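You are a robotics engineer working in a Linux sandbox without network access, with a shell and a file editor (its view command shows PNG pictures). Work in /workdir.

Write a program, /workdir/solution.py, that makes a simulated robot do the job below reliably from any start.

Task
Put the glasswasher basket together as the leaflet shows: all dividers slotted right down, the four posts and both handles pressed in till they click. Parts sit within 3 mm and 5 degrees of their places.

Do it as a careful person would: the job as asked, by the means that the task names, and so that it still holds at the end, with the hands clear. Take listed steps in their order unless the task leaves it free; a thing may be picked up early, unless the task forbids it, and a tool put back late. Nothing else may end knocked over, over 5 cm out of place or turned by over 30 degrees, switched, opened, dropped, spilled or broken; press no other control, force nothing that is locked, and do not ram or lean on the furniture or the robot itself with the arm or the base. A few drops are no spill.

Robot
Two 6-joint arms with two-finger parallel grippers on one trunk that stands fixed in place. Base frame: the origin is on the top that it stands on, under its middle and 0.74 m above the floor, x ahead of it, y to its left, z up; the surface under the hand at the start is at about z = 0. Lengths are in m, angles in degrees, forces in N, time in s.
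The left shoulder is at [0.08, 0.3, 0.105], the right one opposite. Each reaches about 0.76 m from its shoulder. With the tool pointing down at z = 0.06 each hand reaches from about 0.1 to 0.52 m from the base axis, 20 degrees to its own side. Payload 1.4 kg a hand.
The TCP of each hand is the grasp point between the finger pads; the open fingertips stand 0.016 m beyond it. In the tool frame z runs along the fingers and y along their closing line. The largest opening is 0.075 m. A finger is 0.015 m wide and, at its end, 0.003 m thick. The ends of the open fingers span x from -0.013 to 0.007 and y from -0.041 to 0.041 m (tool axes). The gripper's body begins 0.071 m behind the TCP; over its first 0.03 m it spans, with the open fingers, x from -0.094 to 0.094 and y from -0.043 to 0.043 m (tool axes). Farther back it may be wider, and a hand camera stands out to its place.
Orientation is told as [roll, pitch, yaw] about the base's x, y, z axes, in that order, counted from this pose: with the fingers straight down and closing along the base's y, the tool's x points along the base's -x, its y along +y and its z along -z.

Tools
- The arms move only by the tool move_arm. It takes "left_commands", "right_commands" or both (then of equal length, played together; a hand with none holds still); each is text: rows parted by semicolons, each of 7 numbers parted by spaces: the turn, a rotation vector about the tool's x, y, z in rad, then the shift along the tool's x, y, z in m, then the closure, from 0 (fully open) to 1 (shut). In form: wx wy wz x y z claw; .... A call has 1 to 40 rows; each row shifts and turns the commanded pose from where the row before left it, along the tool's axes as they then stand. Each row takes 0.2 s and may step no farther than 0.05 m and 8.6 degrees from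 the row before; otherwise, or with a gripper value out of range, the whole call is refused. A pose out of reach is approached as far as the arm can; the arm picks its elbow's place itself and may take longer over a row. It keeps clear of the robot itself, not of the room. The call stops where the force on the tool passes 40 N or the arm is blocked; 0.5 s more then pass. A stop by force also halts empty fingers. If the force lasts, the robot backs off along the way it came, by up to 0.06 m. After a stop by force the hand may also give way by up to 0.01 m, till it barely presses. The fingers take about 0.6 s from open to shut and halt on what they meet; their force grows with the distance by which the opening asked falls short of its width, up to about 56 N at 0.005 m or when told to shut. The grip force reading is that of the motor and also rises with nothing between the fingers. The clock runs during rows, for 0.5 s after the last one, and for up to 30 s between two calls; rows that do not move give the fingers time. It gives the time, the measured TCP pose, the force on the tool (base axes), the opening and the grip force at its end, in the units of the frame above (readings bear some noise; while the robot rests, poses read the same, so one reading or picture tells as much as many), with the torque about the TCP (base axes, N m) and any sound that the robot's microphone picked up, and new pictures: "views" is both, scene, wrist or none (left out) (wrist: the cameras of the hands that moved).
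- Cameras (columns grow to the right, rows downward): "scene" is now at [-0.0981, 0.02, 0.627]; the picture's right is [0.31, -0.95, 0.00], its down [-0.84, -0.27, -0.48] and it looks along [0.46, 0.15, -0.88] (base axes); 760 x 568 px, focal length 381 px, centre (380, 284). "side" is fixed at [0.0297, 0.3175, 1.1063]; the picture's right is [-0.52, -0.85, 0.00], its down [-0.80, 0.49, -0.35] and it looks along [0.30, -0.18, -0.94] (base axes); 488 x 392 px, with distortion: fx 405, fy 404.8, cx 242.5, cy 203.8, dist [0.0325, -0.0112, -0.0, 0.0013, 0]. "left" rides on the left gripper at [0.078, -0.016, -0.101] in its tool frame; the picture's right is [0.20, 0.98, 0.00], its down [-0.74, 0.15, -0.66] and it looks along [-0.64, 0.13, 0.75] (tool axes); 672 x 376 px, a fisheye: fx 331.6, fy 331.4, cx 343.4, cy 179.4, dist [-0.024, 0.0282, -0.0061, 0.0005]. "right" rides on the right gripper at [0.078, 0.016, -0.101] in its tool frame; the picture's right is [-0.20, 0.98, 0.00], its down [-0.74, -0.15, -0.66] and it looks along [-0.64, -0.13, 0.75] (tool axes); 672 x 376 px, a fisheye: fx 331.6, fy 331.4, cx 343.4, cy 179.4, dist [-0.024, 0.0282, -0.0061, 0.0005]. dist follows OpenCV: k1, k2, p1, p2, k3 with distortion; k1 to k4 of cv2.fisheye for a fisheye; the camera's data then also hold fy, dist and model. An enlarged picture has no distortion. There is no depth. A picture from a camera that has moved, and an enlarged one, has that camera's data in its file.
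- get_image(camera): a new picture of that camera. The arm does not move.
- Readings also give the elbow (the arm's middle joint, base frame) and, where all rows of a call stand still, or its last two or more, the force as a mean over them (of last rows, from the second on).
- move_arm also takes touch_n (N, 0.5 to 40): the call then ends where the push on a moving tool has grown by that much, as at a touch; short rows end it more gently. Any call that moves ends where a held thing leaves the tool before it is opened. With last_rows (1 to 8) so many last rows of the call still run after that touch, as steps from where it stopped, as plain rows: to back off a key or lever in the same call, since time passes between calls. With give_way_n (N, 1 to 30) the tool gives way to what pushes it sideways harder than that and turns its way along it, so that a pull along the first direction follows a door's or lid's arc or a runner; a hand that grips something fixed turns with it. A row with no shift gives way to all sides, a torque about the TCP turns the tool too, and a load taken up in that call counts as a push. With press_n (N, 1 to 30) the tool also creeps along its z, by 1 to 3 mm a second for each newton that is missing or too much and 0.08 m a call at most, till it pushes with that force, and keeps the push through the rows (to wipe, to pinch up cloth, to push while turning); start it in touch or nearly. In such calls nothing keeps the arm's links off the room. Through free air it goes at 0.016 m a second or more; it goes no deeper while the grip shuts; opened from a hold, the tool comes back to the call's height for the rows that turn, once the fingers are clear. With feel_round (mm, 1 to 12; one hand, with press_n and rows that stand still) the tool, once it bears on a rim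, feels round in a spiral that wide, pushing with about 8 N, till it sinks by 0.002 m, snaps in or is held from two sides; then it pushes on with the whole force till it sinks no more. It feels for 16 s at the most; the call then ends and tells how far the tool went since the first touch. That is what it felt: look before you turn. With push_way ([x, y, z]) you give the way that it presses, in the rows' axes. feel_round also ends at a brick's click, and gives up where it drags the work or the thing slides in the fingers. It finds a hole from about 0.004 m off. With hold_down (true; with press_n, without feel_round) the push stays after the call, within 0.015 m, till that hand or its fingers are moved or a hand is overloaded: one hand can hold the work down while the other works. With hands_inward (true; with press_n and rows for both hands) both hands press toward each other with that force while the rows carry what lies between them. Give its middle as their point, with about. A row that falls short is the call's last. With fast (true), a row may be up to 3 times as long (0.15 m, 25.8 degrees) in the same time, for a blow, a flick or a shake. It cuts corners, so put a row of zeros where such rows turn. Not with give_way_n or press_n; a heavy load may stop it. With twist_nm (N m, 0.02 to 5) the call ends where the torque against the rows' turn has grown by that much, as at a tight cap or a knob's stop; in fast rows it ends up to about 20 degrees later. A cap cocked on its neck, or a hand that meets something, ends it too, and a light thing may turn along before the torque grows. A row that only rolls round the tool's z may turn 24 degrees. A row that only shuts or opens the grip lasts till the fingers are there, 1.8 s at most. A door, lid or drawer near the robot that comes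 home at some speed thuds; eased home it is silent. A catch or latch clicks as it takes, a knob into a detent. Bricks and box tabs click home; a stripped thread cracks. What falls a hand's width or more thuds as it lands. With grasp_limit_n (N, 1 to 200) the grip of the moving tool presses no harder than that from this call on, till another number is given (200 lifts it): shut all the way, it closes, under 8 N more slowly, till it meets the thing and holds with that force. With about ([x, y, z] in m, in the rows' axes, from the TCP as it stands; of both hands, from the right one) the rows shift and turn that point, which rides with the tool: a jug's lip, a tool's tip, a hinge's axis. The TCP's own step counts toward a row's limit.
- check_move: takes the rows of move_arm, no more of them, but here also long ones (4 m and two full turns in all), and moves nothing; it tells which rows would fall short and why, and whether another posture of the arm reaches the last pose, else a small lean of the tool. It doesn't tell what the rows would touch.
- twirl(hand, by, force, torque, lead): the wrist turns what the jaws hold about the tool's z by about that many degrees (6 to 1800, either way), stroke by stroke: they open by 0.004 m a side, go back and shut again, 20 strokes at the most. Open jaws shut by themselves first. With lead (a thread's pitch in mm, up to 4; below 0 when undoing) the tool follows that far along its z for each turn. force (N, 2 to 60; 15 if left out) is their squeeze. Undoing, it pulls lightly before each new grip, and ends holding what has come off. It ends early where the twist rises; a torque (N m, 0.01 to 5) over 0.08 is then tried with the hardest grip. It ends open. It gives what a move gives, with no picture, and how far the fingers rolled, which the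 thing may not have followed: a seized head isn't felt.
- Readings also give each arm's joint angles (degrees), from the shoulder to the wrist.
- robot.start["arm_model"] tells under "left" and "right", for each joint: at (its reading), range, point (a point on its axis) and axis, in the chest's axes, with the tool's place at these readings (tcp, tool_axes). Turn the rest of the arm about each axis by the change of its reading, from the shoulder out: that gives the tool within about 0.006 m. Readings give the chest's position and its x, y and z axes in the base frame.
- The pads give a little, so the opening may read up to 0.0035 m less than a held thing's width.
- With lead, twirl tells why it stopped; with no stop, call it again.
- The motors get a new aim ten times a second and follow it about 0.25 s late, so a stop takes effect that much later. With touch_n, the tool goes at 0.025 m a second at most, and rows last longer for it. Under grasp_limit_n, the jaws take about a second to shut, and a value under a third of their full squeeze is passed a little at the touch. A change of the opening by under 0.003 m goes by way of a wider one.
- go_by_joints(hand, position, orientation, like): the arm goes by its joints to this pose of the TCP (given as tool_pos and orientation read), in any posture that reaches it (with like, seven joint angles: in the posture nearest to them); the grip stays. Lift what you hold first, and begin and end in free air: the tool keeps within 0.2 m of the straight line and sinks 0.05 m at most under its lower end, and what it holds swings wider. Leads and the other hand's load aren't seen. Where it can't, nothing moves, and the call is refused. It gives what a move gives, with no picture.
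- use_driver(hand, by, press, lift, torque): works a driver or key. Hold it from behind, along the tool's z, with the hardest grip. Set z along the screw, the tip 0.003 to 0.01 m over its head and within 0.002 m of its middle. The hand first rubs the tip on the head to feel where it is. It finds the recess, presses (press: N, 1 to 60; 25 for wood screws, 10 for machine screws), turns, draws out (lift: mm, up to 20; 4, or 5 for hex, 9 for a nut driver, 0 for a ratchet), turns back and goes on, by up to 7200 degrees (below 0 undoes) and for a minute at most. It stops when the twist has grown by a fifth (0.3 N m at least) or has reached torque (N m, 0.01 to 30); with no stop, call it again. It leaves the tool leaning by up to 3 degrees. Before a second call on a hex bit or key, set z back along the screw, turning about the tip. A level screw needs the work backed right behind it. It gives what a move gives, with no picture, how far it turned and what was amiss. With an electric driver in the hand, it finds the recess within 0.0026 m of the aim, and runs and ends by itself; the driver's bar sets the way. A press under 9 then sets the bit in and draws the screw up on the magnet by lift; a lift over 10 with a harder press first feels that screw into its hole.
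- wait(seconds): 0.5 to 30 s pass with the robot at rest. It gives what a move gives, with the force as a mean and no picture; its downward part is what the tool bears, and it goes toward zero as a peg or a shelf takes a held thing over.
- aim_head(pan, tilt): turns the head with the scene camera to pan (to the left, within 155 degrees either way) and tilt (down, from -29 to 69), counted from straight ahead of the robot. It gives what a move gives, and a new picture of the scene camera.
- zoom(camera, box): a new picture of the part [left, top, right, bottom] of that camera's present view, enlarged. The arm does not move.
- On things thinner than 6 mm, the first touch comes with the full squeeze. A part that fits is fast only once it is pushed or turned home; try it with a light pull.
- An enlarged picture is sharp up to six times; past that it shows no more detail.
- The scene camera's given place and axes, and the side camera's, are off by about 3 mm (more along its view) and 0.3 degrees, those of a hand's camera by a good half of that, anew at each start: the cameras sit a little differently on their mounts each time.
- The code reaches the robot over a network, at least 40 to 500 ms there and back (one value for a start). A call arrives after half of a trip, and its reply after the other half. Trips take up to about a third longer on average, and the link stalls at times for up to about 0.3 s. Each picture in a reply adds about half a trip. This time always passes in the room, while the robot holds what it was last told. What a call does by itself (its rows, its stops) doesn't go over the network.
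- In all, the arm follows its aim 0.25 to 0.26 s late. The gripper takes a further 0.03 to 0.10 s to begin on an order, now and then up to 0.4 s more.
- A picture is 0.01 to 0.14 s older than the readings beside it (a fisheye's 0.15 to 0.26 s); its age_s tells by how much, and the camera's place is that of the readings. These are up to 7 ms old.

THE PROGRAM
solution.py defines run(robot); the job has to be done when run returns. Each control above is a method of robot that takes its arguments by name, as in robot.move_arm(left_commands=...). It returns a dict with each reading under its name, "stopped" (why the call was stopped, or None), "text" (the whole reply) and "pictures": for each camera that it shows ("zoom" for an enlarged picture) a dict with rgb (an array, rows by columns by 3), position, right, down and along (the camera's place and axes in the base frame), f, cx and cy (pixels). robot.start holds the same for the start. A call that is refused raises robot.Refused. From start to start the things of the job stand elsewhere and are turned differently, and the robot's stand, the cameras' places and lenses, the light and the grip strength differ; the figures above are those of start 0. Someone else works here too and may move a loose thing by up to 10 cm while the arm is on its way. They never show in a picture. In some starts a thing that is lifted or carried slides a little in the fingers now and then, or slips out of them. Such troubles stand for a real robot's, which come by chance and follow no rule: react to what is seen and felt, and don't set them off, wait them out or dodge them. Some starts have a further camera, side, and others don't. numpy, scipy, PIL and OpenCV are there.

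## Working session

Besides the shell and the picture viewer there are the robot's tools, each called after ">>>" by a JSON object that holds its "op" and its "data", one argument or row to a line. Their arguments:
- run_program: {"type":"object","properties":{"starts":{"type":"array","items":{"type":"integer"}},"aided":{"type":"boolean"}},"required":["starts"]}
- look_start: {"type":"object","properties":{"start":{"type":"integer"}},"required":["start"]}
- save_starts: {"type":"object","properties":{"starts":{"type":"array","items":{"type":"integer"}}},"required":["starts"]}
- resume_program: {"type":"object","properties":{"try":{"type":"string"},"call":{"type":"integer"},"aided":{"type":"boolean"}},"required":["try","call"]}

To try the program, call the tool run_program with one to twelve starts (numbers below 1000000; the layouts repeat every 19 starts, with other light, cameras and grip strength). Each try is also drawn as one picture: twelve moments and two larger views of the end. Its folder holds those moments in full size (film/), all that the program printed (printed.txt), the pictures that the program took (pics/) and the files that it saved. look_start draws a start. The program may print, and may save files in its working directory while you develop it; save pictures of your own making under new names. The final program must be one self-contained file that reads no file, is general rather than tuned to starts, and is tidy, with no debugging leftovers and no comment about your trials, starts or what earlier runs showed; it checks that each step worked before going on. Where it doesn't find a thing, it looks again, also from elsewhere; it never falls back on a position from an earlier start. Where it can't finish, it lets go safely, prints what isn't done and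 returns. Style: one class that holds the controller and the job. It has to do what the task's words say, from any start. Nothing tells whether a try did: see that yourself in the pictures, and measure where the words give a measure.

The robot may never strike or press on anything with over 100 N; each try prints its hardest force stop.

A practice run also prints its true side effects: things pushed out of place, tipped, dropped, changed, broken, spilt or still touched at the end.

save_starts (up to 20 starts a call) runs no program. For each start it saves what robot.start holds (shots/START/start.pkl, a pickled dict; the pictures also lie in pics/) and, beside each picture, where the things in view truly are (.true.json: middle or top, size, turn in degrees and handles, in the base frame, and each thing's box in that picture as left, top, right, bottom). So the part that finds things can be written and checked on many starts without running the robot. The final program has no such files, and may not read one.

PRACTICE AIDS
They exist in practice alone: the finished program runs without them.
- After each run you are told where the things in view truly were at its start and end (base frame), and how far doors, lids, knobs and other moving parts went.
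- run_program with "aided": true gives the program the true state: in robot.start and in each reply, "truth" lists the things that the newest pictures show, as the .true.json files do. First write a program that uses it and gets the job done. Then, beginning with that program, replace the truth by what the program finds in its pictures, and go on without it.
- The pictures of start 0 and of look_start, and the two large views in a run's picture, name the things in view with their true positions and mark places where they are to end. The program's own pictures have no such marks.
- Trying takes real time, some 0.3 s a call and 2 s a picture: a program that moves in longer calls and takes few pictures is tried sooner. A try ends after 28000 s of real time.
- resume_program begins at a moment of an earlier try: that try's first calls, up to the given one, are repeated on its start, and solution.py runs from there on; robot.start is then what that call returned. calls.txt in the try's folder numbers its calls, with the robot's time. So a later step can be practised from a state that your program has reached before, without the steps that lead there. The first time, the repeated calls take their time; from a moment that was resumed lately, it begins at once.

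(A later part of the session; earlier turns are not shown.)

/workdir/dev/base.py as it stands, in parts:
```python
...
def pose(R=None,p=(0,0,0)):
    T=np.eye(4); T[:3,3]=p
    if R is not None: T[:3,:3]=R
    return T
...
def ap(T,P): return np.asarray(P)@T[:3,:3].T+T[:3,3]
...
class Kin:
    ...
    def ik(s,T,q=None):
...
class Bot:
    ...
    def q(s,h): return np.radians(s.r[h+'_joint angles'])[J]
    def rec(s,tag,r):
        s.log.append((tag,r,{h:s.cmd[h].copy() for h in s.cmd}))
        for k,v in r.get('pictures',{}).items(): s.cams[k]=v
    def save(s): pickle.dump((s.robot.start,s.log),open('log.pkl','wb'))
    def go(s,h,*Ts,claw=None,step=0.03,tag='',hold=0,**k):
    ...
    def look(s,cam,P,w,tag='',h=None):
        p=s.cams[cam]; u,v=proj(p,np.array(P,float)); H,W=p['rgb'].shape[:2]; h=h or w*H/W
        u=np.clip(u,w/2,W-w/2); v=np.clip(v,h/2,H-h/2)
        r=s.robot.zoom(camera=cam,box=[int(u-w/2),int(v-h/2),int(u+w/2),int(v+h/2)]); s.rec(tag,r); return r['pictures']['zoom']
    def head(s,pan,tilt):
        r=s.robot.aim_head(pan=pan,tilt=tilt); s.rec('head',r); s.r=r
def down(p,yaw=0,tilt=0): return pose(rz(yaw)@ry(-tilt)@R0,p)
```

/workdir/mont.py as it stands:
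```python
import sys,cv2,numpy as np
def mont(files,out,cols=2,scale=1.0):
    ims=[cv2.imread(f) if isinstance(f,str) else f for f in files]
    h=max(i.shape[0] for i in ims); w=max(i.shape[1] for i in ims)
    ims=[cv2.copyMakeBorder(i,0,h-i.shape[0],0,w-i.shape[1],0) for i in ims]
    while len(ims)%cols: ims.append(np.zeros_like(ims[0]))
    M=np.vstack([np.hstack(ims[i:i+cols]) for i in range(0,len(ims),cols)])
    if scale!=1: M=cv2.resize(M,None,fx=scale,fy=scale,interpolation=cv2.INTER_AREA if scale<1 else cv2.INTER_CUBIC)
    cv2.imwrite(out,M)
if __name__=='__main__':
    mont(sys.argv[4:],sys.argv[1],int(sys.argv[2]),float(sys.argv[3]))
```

```bash
cd /workdir; cat dev/v2.py; cat dev/vis.py | head -150
```

```text
from base import *
def unit(v): return v/np.linalg.norm(v,axis=-1,keepdims=True)
def project(view,P):
    X=(P-view['C'][:3,3])@view['C'][:3,:3]
    return X[...,:2]/np.maximum(X[...,2:],1e-3)*view['f']+view['c'],X
def mkview(p,C=None,gain=1):
    return dict(C=campose(p) if C is None else C,f=p['f'],c=np.array([p['cx'],p['cy']]),rgb=p['rgb'],img=cv2.GaussianBlur(p['rgb'].astype(np.float32)*np.float32(gain),(0,0),0.8))
def tint(c,name):
    r,g,b=c[...,0],c[...,1],c[...,2]; s=(r+g+b)/3+12
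    if name=='beige': return np.minimum(((r+g)/2-b)/s/0.12,np.minimum((r-g)/s/0.06+1.6,(0.36-(r-g)/s)/0.1))
    if name=='blue': return (b-np.maximum(r,g))/s/0.3
    if name=='red': return (r-np.maximum(g,b))/s/0.4
    if name=='green': return (g-np.maximum(r,b))/s/0.18
    return np.minimum(2-(c.max(-1)-c.min(-1))/s/0.14,s/100)
def polyline(pts,step,closed=True):
    """samples, tangents of a counter-clockwise outline"""
    pts=np.array(pts,float); out=[]
    for a,b in zip(pts,np.roll(pts,-1,0)):
        L=np.linalg.norm(b-a); n=int(round(L/step))
        out+=[np.r_[a+(b-a)*(i+.5)/n,(b-a)/L] for i in range(n)]
    return np.array(out)
def circle(x,y,r,n):
    a=(np.arange(n)+.5)*2*np.pi/n
    return np.c_[x+r*np.cos(a),y+r*np.sin(a),-np.sin(a),np.cos(a)]
def slab(outline,holes,half,rad,colour,step,extra=None):
    S=np.vstack([polyline(outline,step)]+[circle(*h,10)*[1,1,-1,-1] for h in holes])
    z=np.zeros(len(S)); n=np.c_[S[:,3],z,-S[:,2]]; E=[]
    for s in(-1,1):
        f=np.c_[z,z+s,z]
        E.append(np.c_[np.c_[S[:,0],z+s*(half-rad),S[:,1]]-rad*n,S[:,2],z,S[:,3],n,f,z+rad])
    E=np.vstack(E); E[:,:3]/=1e3; E[:,12]/=1e3
    mask=np.zeros((400,1600),np.uint8); cv2.fillPoly(mask,[np.int32(np.array(outline)*4+[800,40])],1)
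    for x,y,r in holes: cv2.circle(mask,(int(x*4+800),int(y*4+40)),int(r*4),0,-1)
    def solid(P):
        i=np.clip((P[...,0]*4e3+800.5).astype(int),0,1599); j=np.clip((P[...,2]*4e3+40.5).astype(int),0,399)
        return (mask[j,i]>0)&(np.abs(P[...,1])<half/1e3)
    return dict(E=E,solid=solid,colour=colour)
def lathe(profile,x,step,N=24):
    """profile: (radius, z) from bottom to top"""
    E=[]; pr=np.array(profile,float); d=np.diff(pr,axis=0); nm=unit(np.c_[d[:,1],-d[:,0]]); D=2*np.pi/N
    for k in range(N):
        u=np.array([np.cos(k*D),np.sin(k*D),0]); t=np.array([-u[1],u[0],0]); Z=np.array([0,0,1.]); o=np.array([x,0,0])
        for i in range(1,len(pr)-1):
            if np.cross(np.r_[d[i-1],0],np.r_[d[i],0])[2]>0: E.append(np.r_[o+pr[i,0]*u+pr[i,1]*Z,t,nm[i-1,0]*u+nm[i-1,1]*Z,nm[i,0]*u+nm[i,1]*Z,0])
    for i in range(len(d)):
        if d[i,0]==0:
            n=max(1,int(round(d[i,1]/step)))
            for z in pr[i,1]+d[i,1]*(np.arange(n)+.5)/n:
                for a,b in(((1,0,0),(0,1,0)),((0,1,0),(-1,0,0)),((-1,0,0),(0,-1,0)),((0,-1,0),(1,0,0))): E.append(np.r_[x,0,z,0,0,1,a,b,pr[i,0]])
    E=np.array(E); E[:,:3]/=1e3; E[:,12]/=1e3
    def solid(P): return np.hypot(P[...,0]-x/1e3,P[...,1])<np.interp(P[...,2],pr[:,1]/1e3+np.arange(len(pr))*1e-9,pr[:,0]/1e3)
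    return dict(E=E,solid=solid)
def contour(m,eye):
    E=m['E']; v=eye-E[:,:3]
    if 'boxes' in m:
        idx=np.flatnonzero(unit(v)[:,2]>0.15); idx=idx[~hidden(E[idx,:3],eye,m['boxes'])]
        return E[idx,:3],E[idx,3:6],E[idx,6:9],idx
    a,b=(v*E[:,6:9]).sum(1),(v*E[:,9:12]).sum(1); idx=np.flatnonzero(a*b<0); E=E[idx]; v=unit(v[idx])
    out=unit(np.abs(b[idx,None])*E[:,6:9]+np.abs(a[idx,None])*E[:,9:12]); P=E[:,:3]+E[:,12:]*out
    s=np.geomspace(0.0008,0.13,26); s=np.r_[s,-s]
    free=~m['solid']((P+0.0006*out)[:,None]+s[None,:,None]*v[:,None]).any(1)
    return P[free],E[free,3:6],out[free],idx[free]
def hidden(P,eye,boxes):
    d=eye-P; d=1/np.where(np.abs(d)<1e-9,1e-9,d)[:,None]
    a=(boxes[:,:3]-boxes[:,3:]-P[:,None])*d; b=(boxes[:,:3]+boxes[:,3:]-P[:,None])*d
    lo=np.minimum(a,b).max(2); hi=np.maximum(a,b).min(2)
    return ((lo<hi)&(hi>1e-4)&(lo<1)).any(1)
def edges(m,view,T,width,pts=None):
    P,t,o,idx=pts or contour(m,ap(inv(T),view['C'][:3,3]))
    uv,X=project(view,ap(T,P)); H,W=view['img'].shape[:2]
    t=unit(project(view,ap(T,P+1e-4*t))[0]-uv+1e-12); n=np.c_[-t[:,1],t[:,0]]; sc=((project(view,ap(T,P+1e-4*o))[0]-uv)*n).sum(1)*1e4
    ok=(X[:,2]>0.02)&(uv.min(1)>3)&(uv[:,0]<W-4)&(uv[:,1]<H-4)&(np.abs(sc)>400)
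    n=(n*np.sign(sc)[:,None])[ok]; P,uv,t,X,idx=P[ok],uv[ok],t[ok],X[ok],idx[ok]
    if not len(P): return dict(P=P,q=uv,n=n,idx=idx,all=idx,w=np.zeros(0))
    reach=np.clip(width*view['f']/X[:,2],2,30); top=int(reach.max())+2
    s=np.arange(-top,top+.1,0.5); pr=0
    for k in(-1,0,1):
        G=(uv[:,None]+k*t[:,None]+s[None,:,None]*n[:,None]).astype(np.float32)
        pr=pr+cv2.remap(view['img'],G[...,0],G[...,1],cv2.INTER_CUBIC,borderMode=cv2.BORDER_REPLICATE)/3
    g=np.linalg.norm(pr[:,4:-2]-pr[:,2:-4],axis=2)[:,:]; s=s[3:-3]; c=tint(pr,m['colour']); ins,out=c[:,:-6],c[:,6:]
    if 'boxes' in m: y=(pr[...,0]+pr[...,1])/2-pr[...,2]; good=(ins>0.7)*(y[:,:-6]>y[:,6:])
    else: good=(ins>0.8)*np.where(out<0.8*ins,1,0.4)
    pk=(g[:,1:-1]>=g[:,:-2])&(g[:,1:-1]>g[:,2:])&(g[:,1:-1]>4)&(np.abs(s[1:-1])<=reach[:,None])
    score=pk*good[:,1:-1]*np.sqrt(np.minimum(g[:,1:-1],40))*np.exp(-(s[1:-1]/reach[:,None])**2)
    j=score.argmax(1)+1; r=np.arange(len(j)); f=score.max(1)>0
    a,b,c=g[r,j-1],g[r,j],g[r,j+1]; off=s[j]+0.25*(a-c)/np.minimum(a-2*b+c,-1e-6)
    return dict(P=P[f],q=(uv+off[:,None]*n)[f],n=n[f],idx=idx[f],all=idx,w=reach[f])
def fit(m,views,T0,sig,F=None,T=None,widths=(8,5,3,1.5,1)):
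    F=T0 if F is None else F; T=T0 if T is None else T; Fi=inv(F); info=np.diag(1/np.array(sig,float)**2); K=Fi@T0
    for w in widths:
        found=[edges(m,v,T,w/1e3) for v in views]
        for it in range(3):
            D=Fi@T@inv(K); x=np.r_[logr(D[:3,:3]),D[:3,3]]; A=info.copy(); b=info@x; c=F[:3,:3]@D[:3,3]+F[:3,3]
            for v,e in zip(views,found):
                Pw=ap(T,e['P']); uv,X=project(v,Pw); e['r']=r=((uv-e['q'])*e['n']).sum(1)
                g=np.c_[e['n'],-(e['n']*X[:,:2]).sum(1)/X[:,2]]*(v['f']/X[:,2:])@v['C'][:3,:3].T
                Jm=np.c_[np.cross(Pw-c,g)@F[:3,:3],g@F[:3,:3]]; wt=1/(1+(r/(e['w']/4))**2)/np.maximum(1,e['w']/3)**2
                A+=Jm.T@(Jm*wt[:,None]); b+=Jm.T@(wt*r)
            d=-np.linalg.solve(A,b); T=F@pose(rv(d[:3])@D[:3,:3],D[:3,3]+d[3:])@K
    for e in found: e['hit']=e['idx'][np.abs(e['r'])<0.9]
    return T,found,np.linalg.inv(A)
def draw(view,T,m,e=None,z=1):
    im=cv2.resize(view['rgb'][:,:,::-1],None,fx=z,fy=z,interpolation=cv2.INTER_CUBIC)
    P,t,o,idx=contour(m,ap(inv(T),view['C'][:3,3])); uv,X=project(view,ap(T,P))
    for u,x,i in zip(uv,X,idx):
        if x[2]>0.02 and np.abs(u).max()<5000: cv2.circle(im,tuple(int(a) for a in ((u+.5)*z-.5)*16),16,(0,255,255) if e is not None and i in e['hit'] else (255,0,255),-1,cv2.LINE_AA,4)
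    return im
from base import *
from scipy.ndimage import map_coordinates
def seg(a,b,out,step,face=(0,0,1)):
    a,b=np.array(a,float),np.array(b,float); L=np.linalg.norm(b-a); n=max(1,int(round(L/step)))
    return [np.r_[a+(b-a)*(i+.5)/n,(b-a)/L,out,face] for i in range(n)]
BP=dict(hx=173,hy=131,hd=6,gx=176,gy=55,gd=5,ox=184,oy=142,ix=168,iy=126,px=22.3,py=21,wx=7.8,wy=7.4,fz=6,rz=71.5)
def basket_model(d=BP):
    E=[]; g=type('g',(),d)
    for sx in (-1,1):
        for sy in (-1,1):
            for cx,cy,r in ((g.hx,g.hy,g.hd),(g.gx,g.gy,g.gd)):
                for a in np.arange(16)*np.pi/8:
                    c,s=np.cos(a),np.sin(a); E.append(np.r_[sx*cx+r*c,sy*cy+r*s,72,-s,c,0,-c,-s,0,0,0,1])
    for s in (-1,1):
        E+=seg((-156,s*g.oy,g.rz),(156,s*g.oy,g.rz),(0,s,0),6)+seg((s*g.ox,-114,g.rz),(s*g.ox,114,g.rz),(s,0,0),6)
        E+=seg((-156,s*g.iy,g.rz),(156,s*g.iy,g.rz),(0,-s,0),6)+seg((s*g.ix,-114,g.rz),(s*g.ix,114,g.rz),(-s,0,0),6)
    for i in range(15):
        for j in range(12):
            x,y=(i-7)*g.px,(j-5.5)*g.py
            for s in (-1,1):
                E.append(np.r_[x+s*g.wx,y,g.fz,0,1,0,-s,0,0,0,0,1]); E.append(np.r_[x,y+s*g.wy,g.fz,1,0,0,0,-s,0,0,0,1])
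    E=np.array(E); E[:,:3]/=1e3
    boxes=[]
    for s in (-1,1):
        boxes+=[(0,s*134,36,184,8,35),(s*176,0,36,8,142,35)]
        boxes+=[(x,s*121,38,7,5,32) for x in (-100.8,-33.6,33.6,100.8)]+[(s*163,y,38,5,7,32) for y in (-42,42)]
    return dict(E=E,boxes=np.array(boxes)/1e3)
def hidden(P,eye,boxes):
    d=eye-P; d=np.where(np.abs(d)<1e-9,1e-9,d)[:,None]
    a=(boxes[:,:3]-boxes[:,3:]-P[:,None])/d; b=(boxes[:,:3]+boxes[:,3:]-P[:,None])/d
    lo=np.minimum(a,b).max(2); hi=np.maximum(a,b).min(2)
    return ((lo<hi)&(hi>1e-4)&(lo<1)).any(1)
def feat(p):
    if 'feat' not in p:
        f=p['rgb'].astype(np.float32); p['feat']=cv2.GaussianBlur(f,(0,0),0.8)
    return p['feat']
def measure(p,T,m,W):
    """T: object in camera"""
    E=m['E']; eye=inv(T)[:3,3]; I=np.eye(4)
    X=ap(T,E[:,:3]); uv=proj(p,X,I); H,Wd=p['rgb'].shape[:2]
    v=eye-E[:,:3]; v/=np.linalg.norm(v,axis=1)[:,None]
    ok=(X[:,2]>0.02)&(uv[:,0]>3)&(uv[:,0]<Wd-4)&(uv[:,1]>3)&(uv[:,1]<H-4)&((v*E[:,9:]).sum(1)>0.15)
    idx=np.flatnonzero(ok); idx=idx[~hidden(E[idx,:3],eye,m['boxes'])]
    uv=uv[idx]; t=proj(p,ap(T,E[idx,:3]+1e-4*E[idx,3:6]),I)-uv; o=proj(p,ap(T,E[idx,:3]+1e-4*E[idx,6:9]),I)-uv
    t/=np.linalg.norm(t,axis=1)[:,None]; n=np.c_[-t[:,1],t[:,0]]; sc=(n*o).sum(1); n*=np.sign(sc)[:,None]; sc=np.abs(sc)*10
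    keep=sc>0.5; idx,uv,n,t=idx[keep],uv[keep],n[keep],t[keep]
    s=np.arange(-W-2,W+2.1,0.5); pr=0
    for k in (-1,0,1):
        G=(uv[:,None]+k*t[:,None]+s[None,:,None]*n[:,None]).astype(np.float32)
        pr=pr+cv2.remap(feat(p),G[...,0],G[...,1],cv2.INTER_CUBIC,borderMode=cv2.BORDER_REPLICATE)/3
    ins,out=pr[:,:-6],pr[:,6:]; g=np.linalg.norm(pr[:,4:-2]-pr[:,2:-4],axis=2); s=s[3:-3]
    yel=lambda c:(c[...,0]+c[...,1])/2-c[...,2]
    good=(yel(ins)>12)&(yel(ins)>yel(out))
    pk=(g[:,1:-1]>=g[:,:-2])&(g[:,1:-1]>g[:,2:])&good[:,1:-1]&(g[:,1:-1]>4)
    score=pk*np.sqrt(g[:,1:-1])*np.exp(-0.5*(s[1:-1]/W)**2*2)
    j=score.argmax(1)+1; r=np.arange(len(j)); f=score.max(1)>0
    a,b,c=g[r,j-1],g[r,j],g[r,j+1]; off=s[j]+0.5*0.5*(a-c)/np.minimum(a-2*b+c,-1e-6)
    return idx[f],(uv+off[:,None]*n)[f],n[f],len(idx)
def fit(p,T,m,Ws=(8,8,5,5,3,2,2)):
    I=np.eye(4)
    for W in Ws:
        idx,q,n,tot=measure(p,T,m,W); P=m['E'][idx,:3]
        for it in range(4):
            res=lambda T:((proj(p,ap(T,P),I)-q)*n).sum(1)
            r=res(T); Jm=np.stack([(res(T@pose(rv(e[:3]),e[3:]))-r)/1e-6 for e in np.eye(6)*1e-6],1)
            w=1/(1+(r/(W/4))**2); d=-np.linalg.solve(Jm.T@(Jm*w[:,None])+np.eye(6),Jm.T@(w*r)); T=T@pose(rv(d[:3]),d[3:])
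    r=res(T)
    return T,dict(idx=idx,q=q,n=n,r=r,tot=tot,inl=(np.abs(r)<0.7).sum())
def draw(p,T,m,info=None,z=2):
    im=cv2.resize(p['rgb'][:,:,::-1],None,fx=z,fy=z,interpolation=cv2.INTER_CUBIC)
    X=ap(T,m['E'][:,:3]); ok=(X[:,2]>0.02)&~hidden(m['E'][:,:3],inv(T)[:3,3],m['boxes'])
    for u in proj(p,X[ok],np.eye(4)):
        if np.abs(u).max()<5000: cv2.circle(im,tuple(int(a) for a in (u+.5)*z-.5),1,(0,0,255),-1)
    if info:
        for u in info['q'][np.abs(info['r'])<0.7]: cv2.circle(im,tuple(int(a) for a in (u+.5)*z-.5),1,(0,255,0),-1)
    return im
def allpics(run):
    st,log=pickle.load(open(f'/workdir/runs/{run}/log.pkl','rb'))
    return st,log
```

```bash
cd /workdir; cat dev/m6.py dev/m7.py dev/m5.py; cat solution.py; ls start0/pics shots/0 shots/0/pics; cat start0/pics/000_scene.true.json 2>/dev/null | head -c 3000; cat shots/0/pics/000_scene.true.json | head -c 3000
```

```text
from v2 import *
import vis
from m2 import grid
from m1 import rect
BP={'hx': 173.0, 'hy': 130.72, 'hd': 5.47, 'gx': 176.0, 'gy': 54.7, 'gd': 4.6, 'ox': 184.3, 'oy': 141.6, 'ix': 168.2, 'iy': 125.95, 'px': 22.4, 'py': 20.96, 'wx': 7.82, 'wy': 7.33, 'fz': 6.4, 'rz': 71.7}
bm=vis.basket_model(BP); bm['colour']='beige'; NR=int((bm['E'][:,2]>0.05).sum())
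st,log=vis.allpics('007_start17')
B=pose(rz(-91.6),[0.287,0.052,0])
D={'left':pose(rv(np.radians([0.6,2.7,3.2])),[-0.001,0.004,0.004]),'right':pose(rv(np.radians([0.3,1.5,-1.3])),[0.002,-0.005,0.004])}
import itertools
V={}; HT={}
for tag,r,cmd in log:
    if 'left_tool_pos' in r: last=r
    if 'zoom' in r.get('pictures',{}) and not tag.endswith(('above','grip')):
        p=r['pictures']['zoom']; C=campose(p); name=tag.split('_')[0]; starts=[np.eye(4)]
        if '_' in tag:
            h=min(D,key=lambda h:np.linalg.norm(tool(last,h)[:3,3]-C[:3,3])); H=tool(last,h)
            starts=[H@D[h]@pose(rv(np.radians(a)))@inv(H) for a in itertools.product([0,-2,2],repeat=3)]
        best=None
        for S in starts:
            v=mkview(p,S@C); T,f,_=fit(bm,[v],B,[1]*6); s=(f[0]['hit']<NR).sum()
            if best is None or s>best[0]: best=(s,B@inv(T)@S@C,(f[0]['all']<NR).sum())
        v['C']=best[1]; V.setdefault(name,[]).append(v); print(tag,best[0],best[2],end=' | ')
        if tag.endswith('held'): HT[name]=v['C']@inv(C)@H
pickle.dump((V,HT,B),open('/workdir/tmp/held.pkl','wb'))
from v2 import *
from m2 import grid
V,HT,B=pickle.load(open('/workdir/tmp/held.pkl','rb'))
def rectv(v,T,y,ext,res):
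    xs=np.arange(ext[0],ext[1],res); ys=np.arange(ext[3],ext[2],-res); X,Z=np.meshgrid(xs,ys)
    uv=project(v,ap(T,np.stack([X,np.full_like(X,y),Z],-1)))[0].astype(np.float32)
    return grid(cv2.remap(v['rgb'],uv[...,0],uv[...,1],cv2.INTER_CUBIC),xs,ys)
rect_=lambda a,b,h:[(-a,b),(a,b),(a,h),(-a,h)]
M=dict(long=slab(rect_(167,0,60),[],2,0,'white',5),cross=slab(rect_(123,0,60),[],2,0,'blue',5),handle=slab([(-63,16),(-47,16),(-47,52),(47,52),(47,16),(63,16),(63,66),(-63,66)],[],7,2,'red',3),post=dict(lathe([(0,0),(5,0),(5,16),(10,16),(10,86),(5,86),(5,92),(0,92)],0,3),colour='green'))
G=dict(long=(15,0.056),cross=(15,0.056),handle=(15,0.064),post=(30,0.069)); PT={}
ims=[]
if __name__=='__main__':
 for n,m in M.items():
    T=HT[n]@inv(down([0,0,G[n][1]],0,G[n][0]))
    T,f,cov=fit(m,V[n],T,[.05]*3+[.01]*3,widths=(10,8,6,4,3,2,1)); PT[n]=T
    print(n,[(len(e['hit']),len(e['all'])) for e in f])
    ext={'long':[-0.175,0.175,-0.008,0.07],'cross':[-0.175,0.175,-0.008,0.07],'handle':[-0.0875,0.0875,-0.008,0.07],'post':[-0.04375,0.04375,-0.008,0.1]}[n]
    for k in {'long':[5],'cross':[5],'handle':[2,3],'post':[1,3]}[n]:
        v=V[n][k]; y=np.sign(ap(inv(T),v['C'][:3,3])[1])*0.002*(n in('long','cross')); TT=T
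        if n=='post': e=ap(inv(T),v['C'][:3,3]); TT=T@pose(rz(np.degrees(np.arctan2(e[1],e[0]))+90))
        ims.append(rectv(v,TT,y,ext,0.0002))
 pickle.dump(PT,open('/workdir/tmp/heldT.pkl','wb'))
 pad=lambda a:cv2.copyMakeBorder(a,0,0,0,max(0,1752-a.shape[1]),0)
 cv2.imwrite('/workdir/tmp/a.png',np.vstack([pad(ims[0]),pad(ims[1]),pad(np.hstack(ims[2:4])),pad(np.hstack(ims[4:]))]))
import vis
from v2 import *
from m2 import grid
from scipy.optimize import least_squares
# bundle adjustment of the basket's dimensions
out=[o for o in pickle.load(open('/workdir/tmp/fits2.pkl','rb'))]
keys=list(vis.BP); P=dict(vis.BP)
def bm(P):
    m=vis.basket_model(P); m['colour']='beige'; return m
m=bm(P); NR=int((m['E'][:,2]>0.05).sum()); good=[]
for p,T,i in out:
    v=mkview(p,np.eye(4)); best=None
    for dx in(0,-1,1):
      for dy in(0,-1,1):
        T1,f,_=fit(m,[v],T@pose(None,[dx*0.0223,dy*0.021,0]),[1]*6,widths=(3,1.5,1)); s=(f[0]['hit']<NR).sum()
        if best is None or s>best[0]: best=(s,T1,f[0])
    good.append([v,best[1]]); print(best[0],(best[2]['all']<NR).sum(),end=' | ')
free=[k for k in keys if k not in('hx',)]
for it in range(3):
    m=bm(P); dE=np.stack([(bm({**P,k:P[k]+1})['E'][:,:3]-m['E'][:,:3]) for k in free],-1); A=0;b=0;rs=[]
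    for g in good:
        v=g[0]; g[1],f,_=fit(m,[v],g[1],[1]*6,widths=(1.5,1)); e=f[0]; T=g[1]
        Pw=ap(T,e['P']); uv,X=project(v,Pw); r=((uv-e['q'])*e['n']).sum(1); gg=np.c_[e['n'],-(e['n']*X[:,:2]).sum(1)/X[:,2]]*(v['f']/X[:,2:])
        Jp=np.c_[np.cross(Pw,gg),gg]; Jd=np.einsum('ni,nik->nk',gg@T[:3,:3],dE[e['idx']]); w=np.sqrt(1/(1+(r/0.5)**2))[:,None]
        Jp*=w;Jd*=w;r=r*w[:,0]; Q=np.linalg.qr(Jp)[0]; Jd-=Q@(Q.T@Jd); A=A+Jd.T@Jd; b=b+Jd.T@r; rs.append(np.median(np.abs(e['r'])))
    d=-np.linalg.solve(A+np.eye(len(free))*1,b)
    for k,x in zip(free,d): P[k]+=x
    print('\n',{k:round(float(v),2) for k,v in P.items()},np.mean(rs))
import sys; sys.path.insert(0,'/workdir/dev')
from base import *
import time
def run(robot):
  b=Bot(robot); t0=time.time(); print('T0',t0)
  tr=[t for t in robot.start['truth'] if t['name']=='glasswasher basket'][0]; c=np.array(tr['centre']); c[2]=0
  def up(T,d): return pose(None,d)@T
  def z(h,box,tag):
      t=time.time(); r=robot.zoom(camera=h,box=box); b.rec(tag,r); print('zoomtime',round(time.time()-t,2))
  def go(*a,**k):
      t=time.time(); b.go(*a,**k); print('movetime',round(time.time()-t,2))
  try:
    for h,s in [('left',1),('right',-1)]:
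        go(h,down([0.39,0.3*s,0.17],0,15),down([0.2,0.3*s,0.2],0,30),tag='park')
    b.head(0,55)
    t=time.time(); b.look('scene',c+[0,0,0.04],280,'basket'); print('scenezoom',time.time()-t)
    for h,s in [('left',1),('right',-1)]:
        for P,yaw,tilt in [([0,0.08,0.14],-90,15),([-0.06,0.1,0.14],0,10),([0.03,0.0,0.14],-50,35),([-0.08,0.05,0.12],-50,0),([0,-0.08,0.13],-60,45),([0.0,0.02,0.14],20,20)]:
            T=down(c+np.array(P)*[1,s,1],yaw*s,tilt)
            if b.kin[h].ik(T)[1]>1e-3: continue
            go(h,T,tag='view',hold=1); z(h,[100,0,572,376],'view')
        if s==1:
          T=down(c+[0,0.03,0.14],-70,20); go(h,T,tag='view',hold=1); z(h,[100,0,572,376],'view')
          for d in [[0.008,0,0],[0,0,0],[0,0.008,0],[0,0,0],[0,0,0.01],[0,0,0]]:
            go(h,up(T,d),tag='small',hold=1); z(h,[100,0,572,376],'small')
        go(h,down([0.2,0.3*s,0.2],0,30),tag='park')
    print('T1',time.time(),time.time()-t0)
  finally: b.save()
shots/0:
pics
start.pkl

shots/0/pics:
000_left.json
000_left.png
000_left.true.json
000_right.json
000_right.png
000_right.true.json
000_scene.json
000_scene.png
000_scene.true.json
000_side.json
000_side.png
000_side.true.json

start0/pics:
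000_left.json
000_left.png
000_right.json
000_right.png
000_scene.json
000_scene.png
000_side.json
000_side.png
{"time_s": 0.0, "things": [{"name": "glasswasher basket", "centre": [0.302, 0.203, 0.036], "size": [0.37, 0.285, 0.072], "yaw": -87.0, "tilt": 0, "foot_top_z": [0.0, 0.072], "box": [252, 151, 465, 332]}, {"name": "long divider", "centre": [0.386, 0.543, 0.034], "size": [0.334, 0.004, 0.06], "yaw": 10.0, "tilt": 0, "foot_top_z": [0.004, 0.064], "box": [181, 194, 201, 234]}, {"name": "long divider", "centre": [0.395, 0.494, 0.034], "size": [0.334, 0.004, 0.06], "yaw": 10.0, "tilt": 0, "foot_top_z": [0.004, 0.064], "box": [261, 107, 267, 134]}, {"name": "cross divider", "centre": [0.318, -0.073, 0.034], "size": [0.004, 0.246, 0.06], "yaw": -94.0, "tilt": 0, "foot_top_z": [0.004, 0.064], "box": [478, 208, 519, 330]}, {"name": "cross divider", "centre": [0.315, -0.118, 0.034], "size": [0.004, 0.246, 0.06], "yaw": -94.0, "tilt": 0, "foot_top_z": [0.004, 0.064], "box": [503, 215, 543, 339]}, {"name": "cross divider", "centre": [0.312, -0.163, 0.034], "size": [0.004, 0.246, 0.06], "yaw": -94.0, "tilt": 0, "foot_top_z": [0.004, 0.064], "box": [529, 222, 567, 348]}, {"name": "cross divider", "centre": [0.309, -0.208, 0.034], "size": [0.004, 0.246, 0.06], "yaw": -94.0, "tilt": 0, "foot_top_z": [0.004, 0.064], "box": [556, 229, 592, 357]}, {"name": "stacking post", "centre": [0.501, -0.085, 0.052], "size": [0.02, 0.02, 0.092], "yaw": -94.0, "tilt": 0, "foot_top_z": [0.006, 0.098], "box": [513, 171, 535, 203]}, {"name": "stacking post", "centre": [0.498, -0.13, 0.052], "size": [0.02, 0.02, 0.092], "yaw": -94.0, "tilt": 0, "foot_top_z": [0.006, 0.098], "box": [535, 177, 558, 209]}, {"name": "stacking post", "centre": [0.495, -0.175, 0.052], "size": [0.02, 0.02, 0.092], "yaw":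 -94.0, "tilt": 0, "foot_top_z": [0.006, 0.098], "box": [557, 184, 583, 216]}, {"name": "stacking post", "centre": [0.492, -0.22, 0.052], "size": [0.02, 0.02, 0.092], "yaw": -94.0, "tilt": 0, "foot_top_z": [0.006, 0.098], "box": [580, 191, 608, 222]}, {"name": "basket handle", "centre": [0.291, 0.598, 0.039], "size": [0.014, 0.126, 0.066], "yaw": -80.0, "tilt": 0, "foot_top_z": [0.006, 0.072], "box": [146, 156, 185, 218]}, {"name": "basket handle", "centre": [0.459, 0.626, 0.039], "size": [0.014, 0.126, 0.066], "yaw": -80.0, "tilt": 0, "foot_top_z": [0.006, 0.072]}, {"name": "basket post pan", "centre": [0.356, -0.143, 0.012], "size": [0.2, 0.37, 0.024], "yaw": -94.0, "tilt": 0, "foot_top_z": [0.0, 0.024], "box": [459, 184, 601, 374]}, {"name": "glasswasher basket leaflet", "centre": [0.605, 0.2, 0.133], "size": [0.42, 0.193, 0.265], "yaw": -92.0, "tilt": 0, "foot_top_z": [0.0, 0.265], "box": [307, 0, 532, 196]}, {"name": "basket handle pan", "centre": [0.384, 0.558, 0.012], "size": [0.2, 0.37, 0.024], "yaw": -80.0, "tilt": 0, "foot_top_z": [0.0, 0.024], "box": [137, 118, 281, 245]}]}
```

View /workdir/start0/pics/000_scene.png

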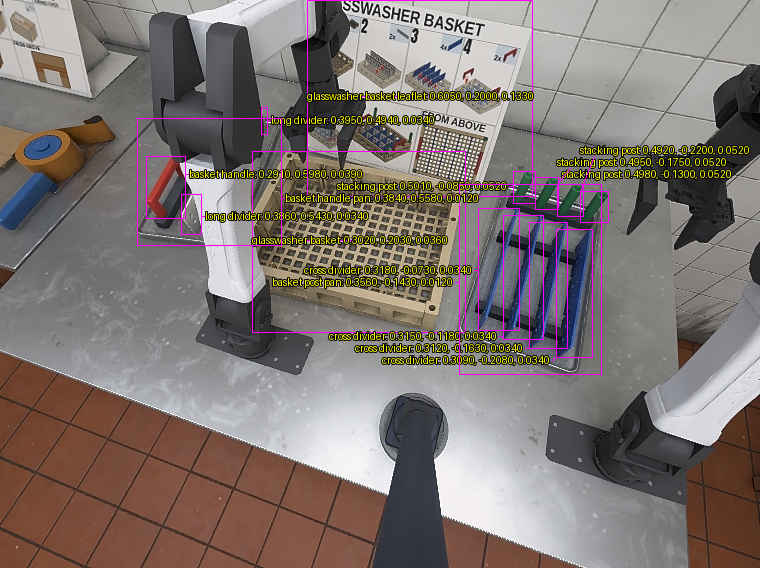

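```bash
cd /workdir; cat > dev/lay.py <<'E'
from base import *
def things(s):
    out={}
    for f in glob.glob(f'/workdir/shots/{s}/pics/*.true.json'):
        for t in json.load(open(f))['things']: out[(t['name'],tuple(t['centre']))]=t
    return list(out.values())
if __name__=='__main__':
  for s in range(19):
    th=things(s); 
    for s2 in range(s+19,80,19):
        if os.path.exists(f'/workdir/shots/{s2}'): th+= [t for t in things(s2) if t['name'] not in [u['name'] for u in th]]
    d={}
    for t in th: d.setdefault(t['name'],[]).append(t)
    f=lambda n:('%.3f %.3f %4.0f'%(*d[n][0]['centre'][:2],d[n][0]['yaw']) if n in d else '-')
    print(s,'B',f('glasswasher basket'),'| L',f('basket handle pan'),'| R',f('basket post pan'),'| leaf',f('glasswasher basket leaflet'),'|',[(n,t['centre'][:2]) for n in d for t in d[n] if not any(k in n for k in('basket','divider','post'))])
E
cd dev; python lay.py
```

```text
0 B 0.302 0.203  -87 | L 0.384 0.558  -80 | R 0.356 -0.143  -94 | leaf 0.605 0.200  -92 | []
1 B 0.294 -0.005  -94 | L 0.347 0.364  -87 | R 0.328 -0.348  -93 | leaf 0.568 -0.001  -90 | []
2 B 0.311 -0.005  -92 | L 0.403 0.362  -97 | R 0.373 -0.336  -90 | leaf 0.625 0.012  -90 | [('blue tape gun', [0.264, 0.695])]
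3 B 0.283 -0.006  171 | L 0.355 0.349  -93 | R 0.399 -0.344  -95 | leaf 0.616 0.002  -92 | []
4 B 0.299 0.049  -91 | L 0.321 0.389  -91 | R 0.318 -0.282  -91 | leaf 0.575 0.050  -90 | []
5 B 0.351 0.009  -94 | L 0.351 0.353  -89 | R 0.346 -0.342  -94 | leaf 0.627 0.015  -91 | []
6 B 0.312 0.005  -84 | L 0.390 0.356  -91 | R 0.372 -0.346  -91 | leaf 0.613 0.014  -89 | []
7 B 0.346 -0.092  -90 | L 0.395 0.260  -94 | R 0.401 -0.443  -92 | leaf - | [('blue tape gun', [0.264, 0.595])]
8 B 0.288 0.053  -90 | L 0.323 0.413  -82 | R 0.333 -0.281  -91 | leaf 0.575 0.050  -90 | []
9 B 0.328 0.215  -87 | L 0.351 0.560  -83 | R 0.351 -0.131  -91 | leaf 0.616 0.209  -88 | []
10 B 0.333 0.047  -93 | L 0.390 0.389  -91 | R 0.384 -0.278  -90 | leaf 0.623 0.057  -92 | []
11 B 0.269 0.034    6 | L 0.363 0.360  -91 | R 0.396 -0.346  -92 | leaf 0.624 0.015  -91 | []
12 B 0.302 -0.003  -95 | L 0.365 0.363  -90 | R 0.374 -0.328  -89 | leaf 0.606 0.019  -90 | []
13 B 0.280 0.040  -85 | L 0.336 0.381  -89 | R 0.321 -0.284  -93 | leaf 0.575 0.050  -90 | []
14 B 0.286 0.005  -91 | L 0.357 0.363  -94 | R 0.365 -0.344  -94 | leaf 0.609 0.009  -89 | []
15 B 0.306 -0.010  -89 | L 0.376 0.353  -93 | R 0.388 -0.343  -93 | leaf 0.629 0.002  -90 | []
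16 B 0.355 0.132 -142 | L 0.652 0.348 -127 | R 0.181 -0.173 -139 | leaf 0.586 -0.090 -134 | []
17 B 0.287 0.052  -92 | L 0.395 0.407  -88 | R 0.370 -0.275  -90 | leaf 0.624 0.061  -88 | []
18 B 0.317 0.108  -84 | L 0.387 0.461  -84 | R 0.366 -0.248  -93 | leaf 0.616 0.102  -90 | []
```

```bash
cd /workdir; ls runs runs/007_start17 runs/007_start17/film; python - <<'E'
import pickle
st=pickle.load(open('shots/0/start.pkl','rb'))
print(st.keys()); print(st['arm_model']['left']); print(st['text'][:1500] if 'text' in st else '')
E
```

```text
runs:
002_start16
004_start17
005_start17
006_start17
007_start17
008_start1
008_start12
008_start4

runs/007_start17:
calls.txt
film
film.png
log.pkl
pics
printed.txt
solution.py

runs/007_start17/film:
00_0s.png
01_7s.png
02_20s.png
03_34s.png
04_48s.png
05_59s.png
06_65s.png
07_79s.png
08_93s.png
09_106s.png
10_121s.png
11_133s.png
dict_keys(['stopped', 'text', 'time_s', 'left_tool_pos', 'left_orientation', 'left_force', 'left_wrist_torque', 'left_gripper_width', 'left_gripper_force', 'left_joint angles', 'left_elbow', 'right_tool_pos', 'right_orientation', 'right_force', 'right_wrist_torque', 'right_gripper_width', 'right_gripper_force', 'right_joint angles', 'right_elbow', 'chest position', 'chest axes', 'head pan, tilt', 'pictures', 'arm_model'])
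{'at': [0.46, 25.02, 0.0, 76.07, 80.76, 89.39, 0.6], 'range': [[-148.0, 173.0], [-88.0, 118.0], [0.0, 0.0], [2.0, 175.0], [-88.0, 88.0], [2.0, 178.0], [-118.0, 118.0]], 'point': [[0.06, 0.3, -0.0409], [0.08, 0.2998, 0.0], [0.08, 0.2998, 0.0], [0.1917, 0.2989, 0.2393], [0.4436, 0.2969, 0.251], [0.4807, 0.2966, 0.1758], [0.4401, 0.2965, 0.1418]], 'axis': [[0.0, 0.0, -1.0], [0.0081, 1.0, 0.0], [0.0, 0.0, 0.0], [0.0081, 1.0, 0.0], [0.0081, 1.0, 0.0], [0.9994, -0.0081, -0.0322], [0.0323, 0.0104, 0.9994]], 'slides': [False, False, False, False, False, False, False], 'tcp': [0.3919, 0.2951, 0.0123], 'tool_axes': [[-0.9995, -0.0024, 0.0324], [-0.0027, 0.9999, -0.0103], [-0.0323, -0.0104, -0.9994]]}
time_s: 0.0
left_tool_pos: [0.3917, 0.2952, 0.1171]
left_orientation: [-0.6, 1.9, 0.1]
left_force: [-1.2, 0.0, -0.2]
left_wrist_torque: [-0.04, 0.02, 0.0]
left_gripper_width: 0.0748
left_gripper_force: 0.1
left_joint angles: [0.5, 25.0, 0.0, 76.1, 80.8, 89.4, 0.6]
left_elbow: [0.1927, 0.3019, 0.3452]
right_tool_pos: [0.3985, -0.2959, 0.1213]
right_orientation: [0.2, 1.2, 0.0]
right_force: [0.0, 0.8, -0.4]
right_wrist_torque: [-0.01, 0.0, -0.02]
right_gripper_width: 0.0751
right_gripper_force: 0.2
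right_joint angles: [0.5, 26.0, 0.0, 73.5, 81.6, 89.8, 0.5]
right_elbow: [0.1959, -0.2971, 0.3409]
chest position: [-0.0001, -0.0002, 0.105]
chest axes: [[1.0, 0.0, 0.0], [0.0, 1.0, 0.0], [0.0, 0.0, 1.0]]
head pan, tilt: [17.9, 61.4]
```

```bash
cd /workdir; cat > solution.py <<'E'
import sys; sys.path.insert(0,'/workdir/dev')
from base import *
def run(robot):
  b=Bot(robot)
  def z(h,box,tag): b.rec(tag,robot.zoom(camera=h,box=box))
  try:
    for h,s in [('left',1),('right',-1)]:
        b.go(h,down([0.39,0.3*s,0.17],0,15),down([0.2,0.3*s,0.2],0,30),tag='park')
    b.head(0,55); eye=np.array(b.cams['scene']['position'])
    P=np.array([0.33,-0.03,0.27]); e=eye-P-[0,0.08,0]; e/=np.linalg.norm(e)
    zt=np.array([0.,-1,0]); zt-=e*(e@zt); zt/=np.linalg.norm(zt)
    b.go('left',down([0.33,0.1,0.27],-50,60),tag='mid')
    for name,R in [('x',np.c_[-e,np.cross(zt,-e),zt]),('y',np.c_[np.cross(-e,zt),-e,zt]),('y2',np.c_[np.cross(e,zt),e,zt])]:
        T=pose(R,P); q,err=b.kin['left'].ik(T,b.q('left')); print(name,np.degrees(q),err)
        if err>1e-3: continue
        for claw in (0,0.5,1):
            b.go('left',T,claw=claw,tag=name,hold=4); b.look('scene',ap(T,[-0.02,0,-0.11]),300,name+str(claw))
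    b.go('left',down([0.3,0.06,0.22],-90,45),claw=1,tag='ho')
    b.go('right',down([0.3,-0.12,0.22],90,35),claw=0.5,tag='ho')
    for y in (-0.06,-0.03,-0.015):
        b.go('right',down([0.3,y,0.22],90,35),tag='near',step=0.01,hold=1); print(b.r['text'][:200])
        b.look('scene',[0.3,0.02,0.3],400,'near')
    for d in (0.01,0.02,0.03,0.04,0.05,0.06,0.08):
        v=b.cmd['right'][:3,:3].T@[0,d,0]
        print(d,robot.check_move(right_commands='0 0 0 %f %f %f 0.5'%tuple(v))['text'][:300])
    z('left',[0,0,672,376],'l'); z('right',[0,0,672,376],'r')
  finally: b.save()
E
```

```text
(no output)
```

>>> {"op": "run_program", "data": {
  "starts": [17]
}}

```text
start 17: the program ran to its end; ended at 43 s after 33 calls; force stops 0; side effects: none; picture: runs/009_start17/film.png
truly, at the start (base frame, m): glasswasher basket middle [0.287, 0.052, 0.036], turned -92.0 degrees; long divider middle [0.396, 0.392, 0.034], turned 2.0 degrees; long divider middle [0.398, 0.342, 0.034], turned 2.0 degrees; cross divider middle [0.327, -0.208, 0.034], turned -90.0 degrees; cross divider middle [0.327, -0.253, 0.034], turned -90.0 degrees; cross divider middle [0.327, -0.298, 0.034], turned -90.0 degrees; cross divider middle [0.327, -0.343, 0.034], turned -90.0 degrees; stacking post middle [0.51, -0.208, 0.052], turned -90.0 degrees; stacking post middle [0.51, -0.253, 0.052], turned -90.0 degrees; stacking post middle [0.51, -0.298, 0.052], turned -90.0 degrees; stacking post middle [0.51, -0.343, 0.052], turned -90.0 degrees; basket handle middle [0.309, 0.459, 0.039], turned -88.0 degrees; basket handle middle [0.479, 0.465, 0.039], turned -88.0 degrees; basket post pan middle [0.37, -0.275, 0.012], turned -90.0 degrees; basket handle pan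 middle [0.395, 0.407, 0.012], turned -88.0 degrees; glasswasher basket leaflet middle [0.624, 0.061, 0.133], turned -88.0 degrees
truly, at the end (base frame, m): glasswasher basket middle [0.287, 0.052, 0.036], turned -92.0 degrees; long divider middle [0.396, 0.392, 0.034], turned 2.0 degrees; long divider middle [0.398, 0.342, 0.034], turned 2.0 degrees; cross divider middle [0.327, -0.208, 0.034], turned -90.0 degrees; cross divider middle [0.327, -0.253, 0.034], turned -90.0 degrees; cross divider middle [0.327, -0.298, 0.034], turned -90.0 degrees; cross divider middle [0.327, -0.343, 0.034], turned -90.0 degrees; stacking post middle [0.51, -0.208, 0.052], turned -90.0 degrees; stacking post middle [0.51, -0.253, 0.052], turned -90.0 degrees; stacking post middle [0.51, -0.298, 0.052], turned -90.0 degrees; stacking post middle [0.51, -0.343, 0.052], turned -90.0 degrees; basket handle middle [0.309, 0.459, 0.039], turned -88.0 degrees; basket handle middle [0.479, 0.465, 0.039], turned -88.0 degrees; glasswasher basket leaflet middle [0.624, 0.061, 0.133], turned -88.0 degrees; basket post pan middle [0.37, -0.275, 0.012], turned -90.0 degrees; basket handle pan middle [0.395, 0.407, 0.012], turned -88.0 degrees
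.2 0.7 0.4] F [-1.7, 1.1, -1.0] w 0.0751 [36.5, -13.8, 0.0, 128.1, -18.7, 40.8, -52.6] 
x left 15.8 err [-0.7  3.1 -0.1] [-0.   0.4  0.4] F [-1.2, 1.3, 0.9] w 0.038 [36.4, -13.8, 0.0, 128.1, -19.2, 40.8, -52.5] 
x left 18.1 err [-0.6  3.   0. ] [-0.1  0.1  0.4] F [-1.4, 2.0, -0.4] w 0.0 [36.5, -13.8, 0.0, 128.1, -19.2, 40.8, -52.8] 
y [ 29.7395  -2.1465 116.842  -18.585   33.7854  35.8908] 5.456703710480092e-08
y left 22.7 err [-3.2  0.5 -1.2] [ 0.3  0.2 -0.1] F [-3.1, 0.5, -1.2] w 0.075 [29.9, -2.7, 0.0, 117.4, -18.1, 33.9, 35.7] 
y left 25.1 err [-3.   0.4  0.3] [ 0.   0.1 -0.1] F [-2.7, 0.6, -0.6] w 0.038 [29.9, -2.7, 0.0, 117.3, -18.4, 33.9, 35.9] 
y left 27.6 err [-2.8  0.5  0.4] [ 0.   0.1 -0.1] F [-1.6, 0.4, 0.1] w 0.0 [29.9, -2.7, 0.0, 117.3, -18.5, 33.9, 35.9] 
y2 [  36.0184   -8.3902  139.2237  -35.5644   40.0326 -118.    ] 0.08713422320311238
ho left 30.6 err [ 2.6 -0.4 -5.2] [-0.1  1.2  0.1] F [-0.7, -0.7, -2.7] w 0.0 [32.0, -2.0, 0.0, 92.0, 62.7, 52.5, -48.0] 
ho right 34.1 err [ 0.5 -2.5  0.3] [-0.1 -0.4 -0.9] F [-3.4, -1.5, -4.5] w 0.0381 [26.4, -3.2, 0.0, 87.6, 77.5, 59.6, -57.9] 
near right 36.2 err [-4.  -3.1  0. ] [0.1 0.4 0.1] F [-1.2, -0.1, -0.7] w 0.0381 [36.8, 2.0, 0.0, 83.0, 72.5, 62.3, -47.6] 
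time_s: 36.2
left_tool_pos: [0.3019, 0.0598, 0.2163]
left_orientation: [-1.2, -45.1, -89.0]
left_force: [1.2, -0.6, -0.1]
left_wrist_torque: [-0.01, 0.02, -0.01]
left_gripper_width: 0.0
left_gripper_f
near right 38.4 err [-3.4 -4.  -0.2] [-0.1  0.5  0. ] F [-3.0, -2.5, -2.1] w 0.0381 [41.0, 5.7, 0.0, 79.3, 70.8, 64.1, -43.3] 
time_s: 38.4
left_tool_pos: [0.3017, 0.0597, 0.2165]
left_orientation: [-1.2, -45.1, -89.1]
left_force: [1.1, -0.3, -0.3]
left_wrist_torque: [-0.06, 0.02, -0.05]
left_gripper_width: 0.0
left_gripper_f
near right 40.2 err [-3.2 -4.6  0.1] [0.  0.4 0.1] F [-2.0, -2.1, -2.2] w 0.0381 [42.9, 7.6, 0.0, 77.2, 70.0, 64.9, -41.3] 
time_s: 40.2
left_tool_pos: [0.3016, 0.0596, 0.2165]
left_orientation: [-1.1, -45.1, -89.1]
left_force: [1.7, -0.7, -0.2]
left_wrist_torque: [-0.02, 0.01, -0.02]
left_gripper_width: 0.0
left_gripper_f
0.01 every row is in reach
0.02 every row is in reach
0.03 every row is in reach
0.04 every row is in reach
0.05 every row is in reach
0.06 every row is in reach
0.08 right hand would fall short: row 1 (row 1: the arm would meet the other arm; short by 0.008 m and 0.0 degrees; no clear posture reaches the last pose from here; it does with the tool turned by [0.0, -12.0, -9.0] degrees about the base axes)
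```

```bash
cd /workdir; ls runs/009_start17/pics; python mont.py tmp/a.png 3 0.75 $(ls runs/009_start17/pics/*zoom*.png | head -9)
```

```text
000_left.json
000_left.png
000_right.json
000_right.png
000_scene.json
000_scene.png
000_side.json
000_side.png
004_scene.json
004_scene.png
008_zoom.json
008_zoom.png
010_zoom.json
010_zoom.png
012_zoom.json
012_zoom.png
015_zoom.json
015_zoom.png
017_zoom.json
017_zoom.png
019_zoom.json
019_zoom.png
025_zoom.json
025_zoom.png
027_zoom.json
027_zoom.png
030_zoom.json
030_zoom.png
038_zoom.json
038_zoom.png
039_zoom.json
039_zoom.png
```

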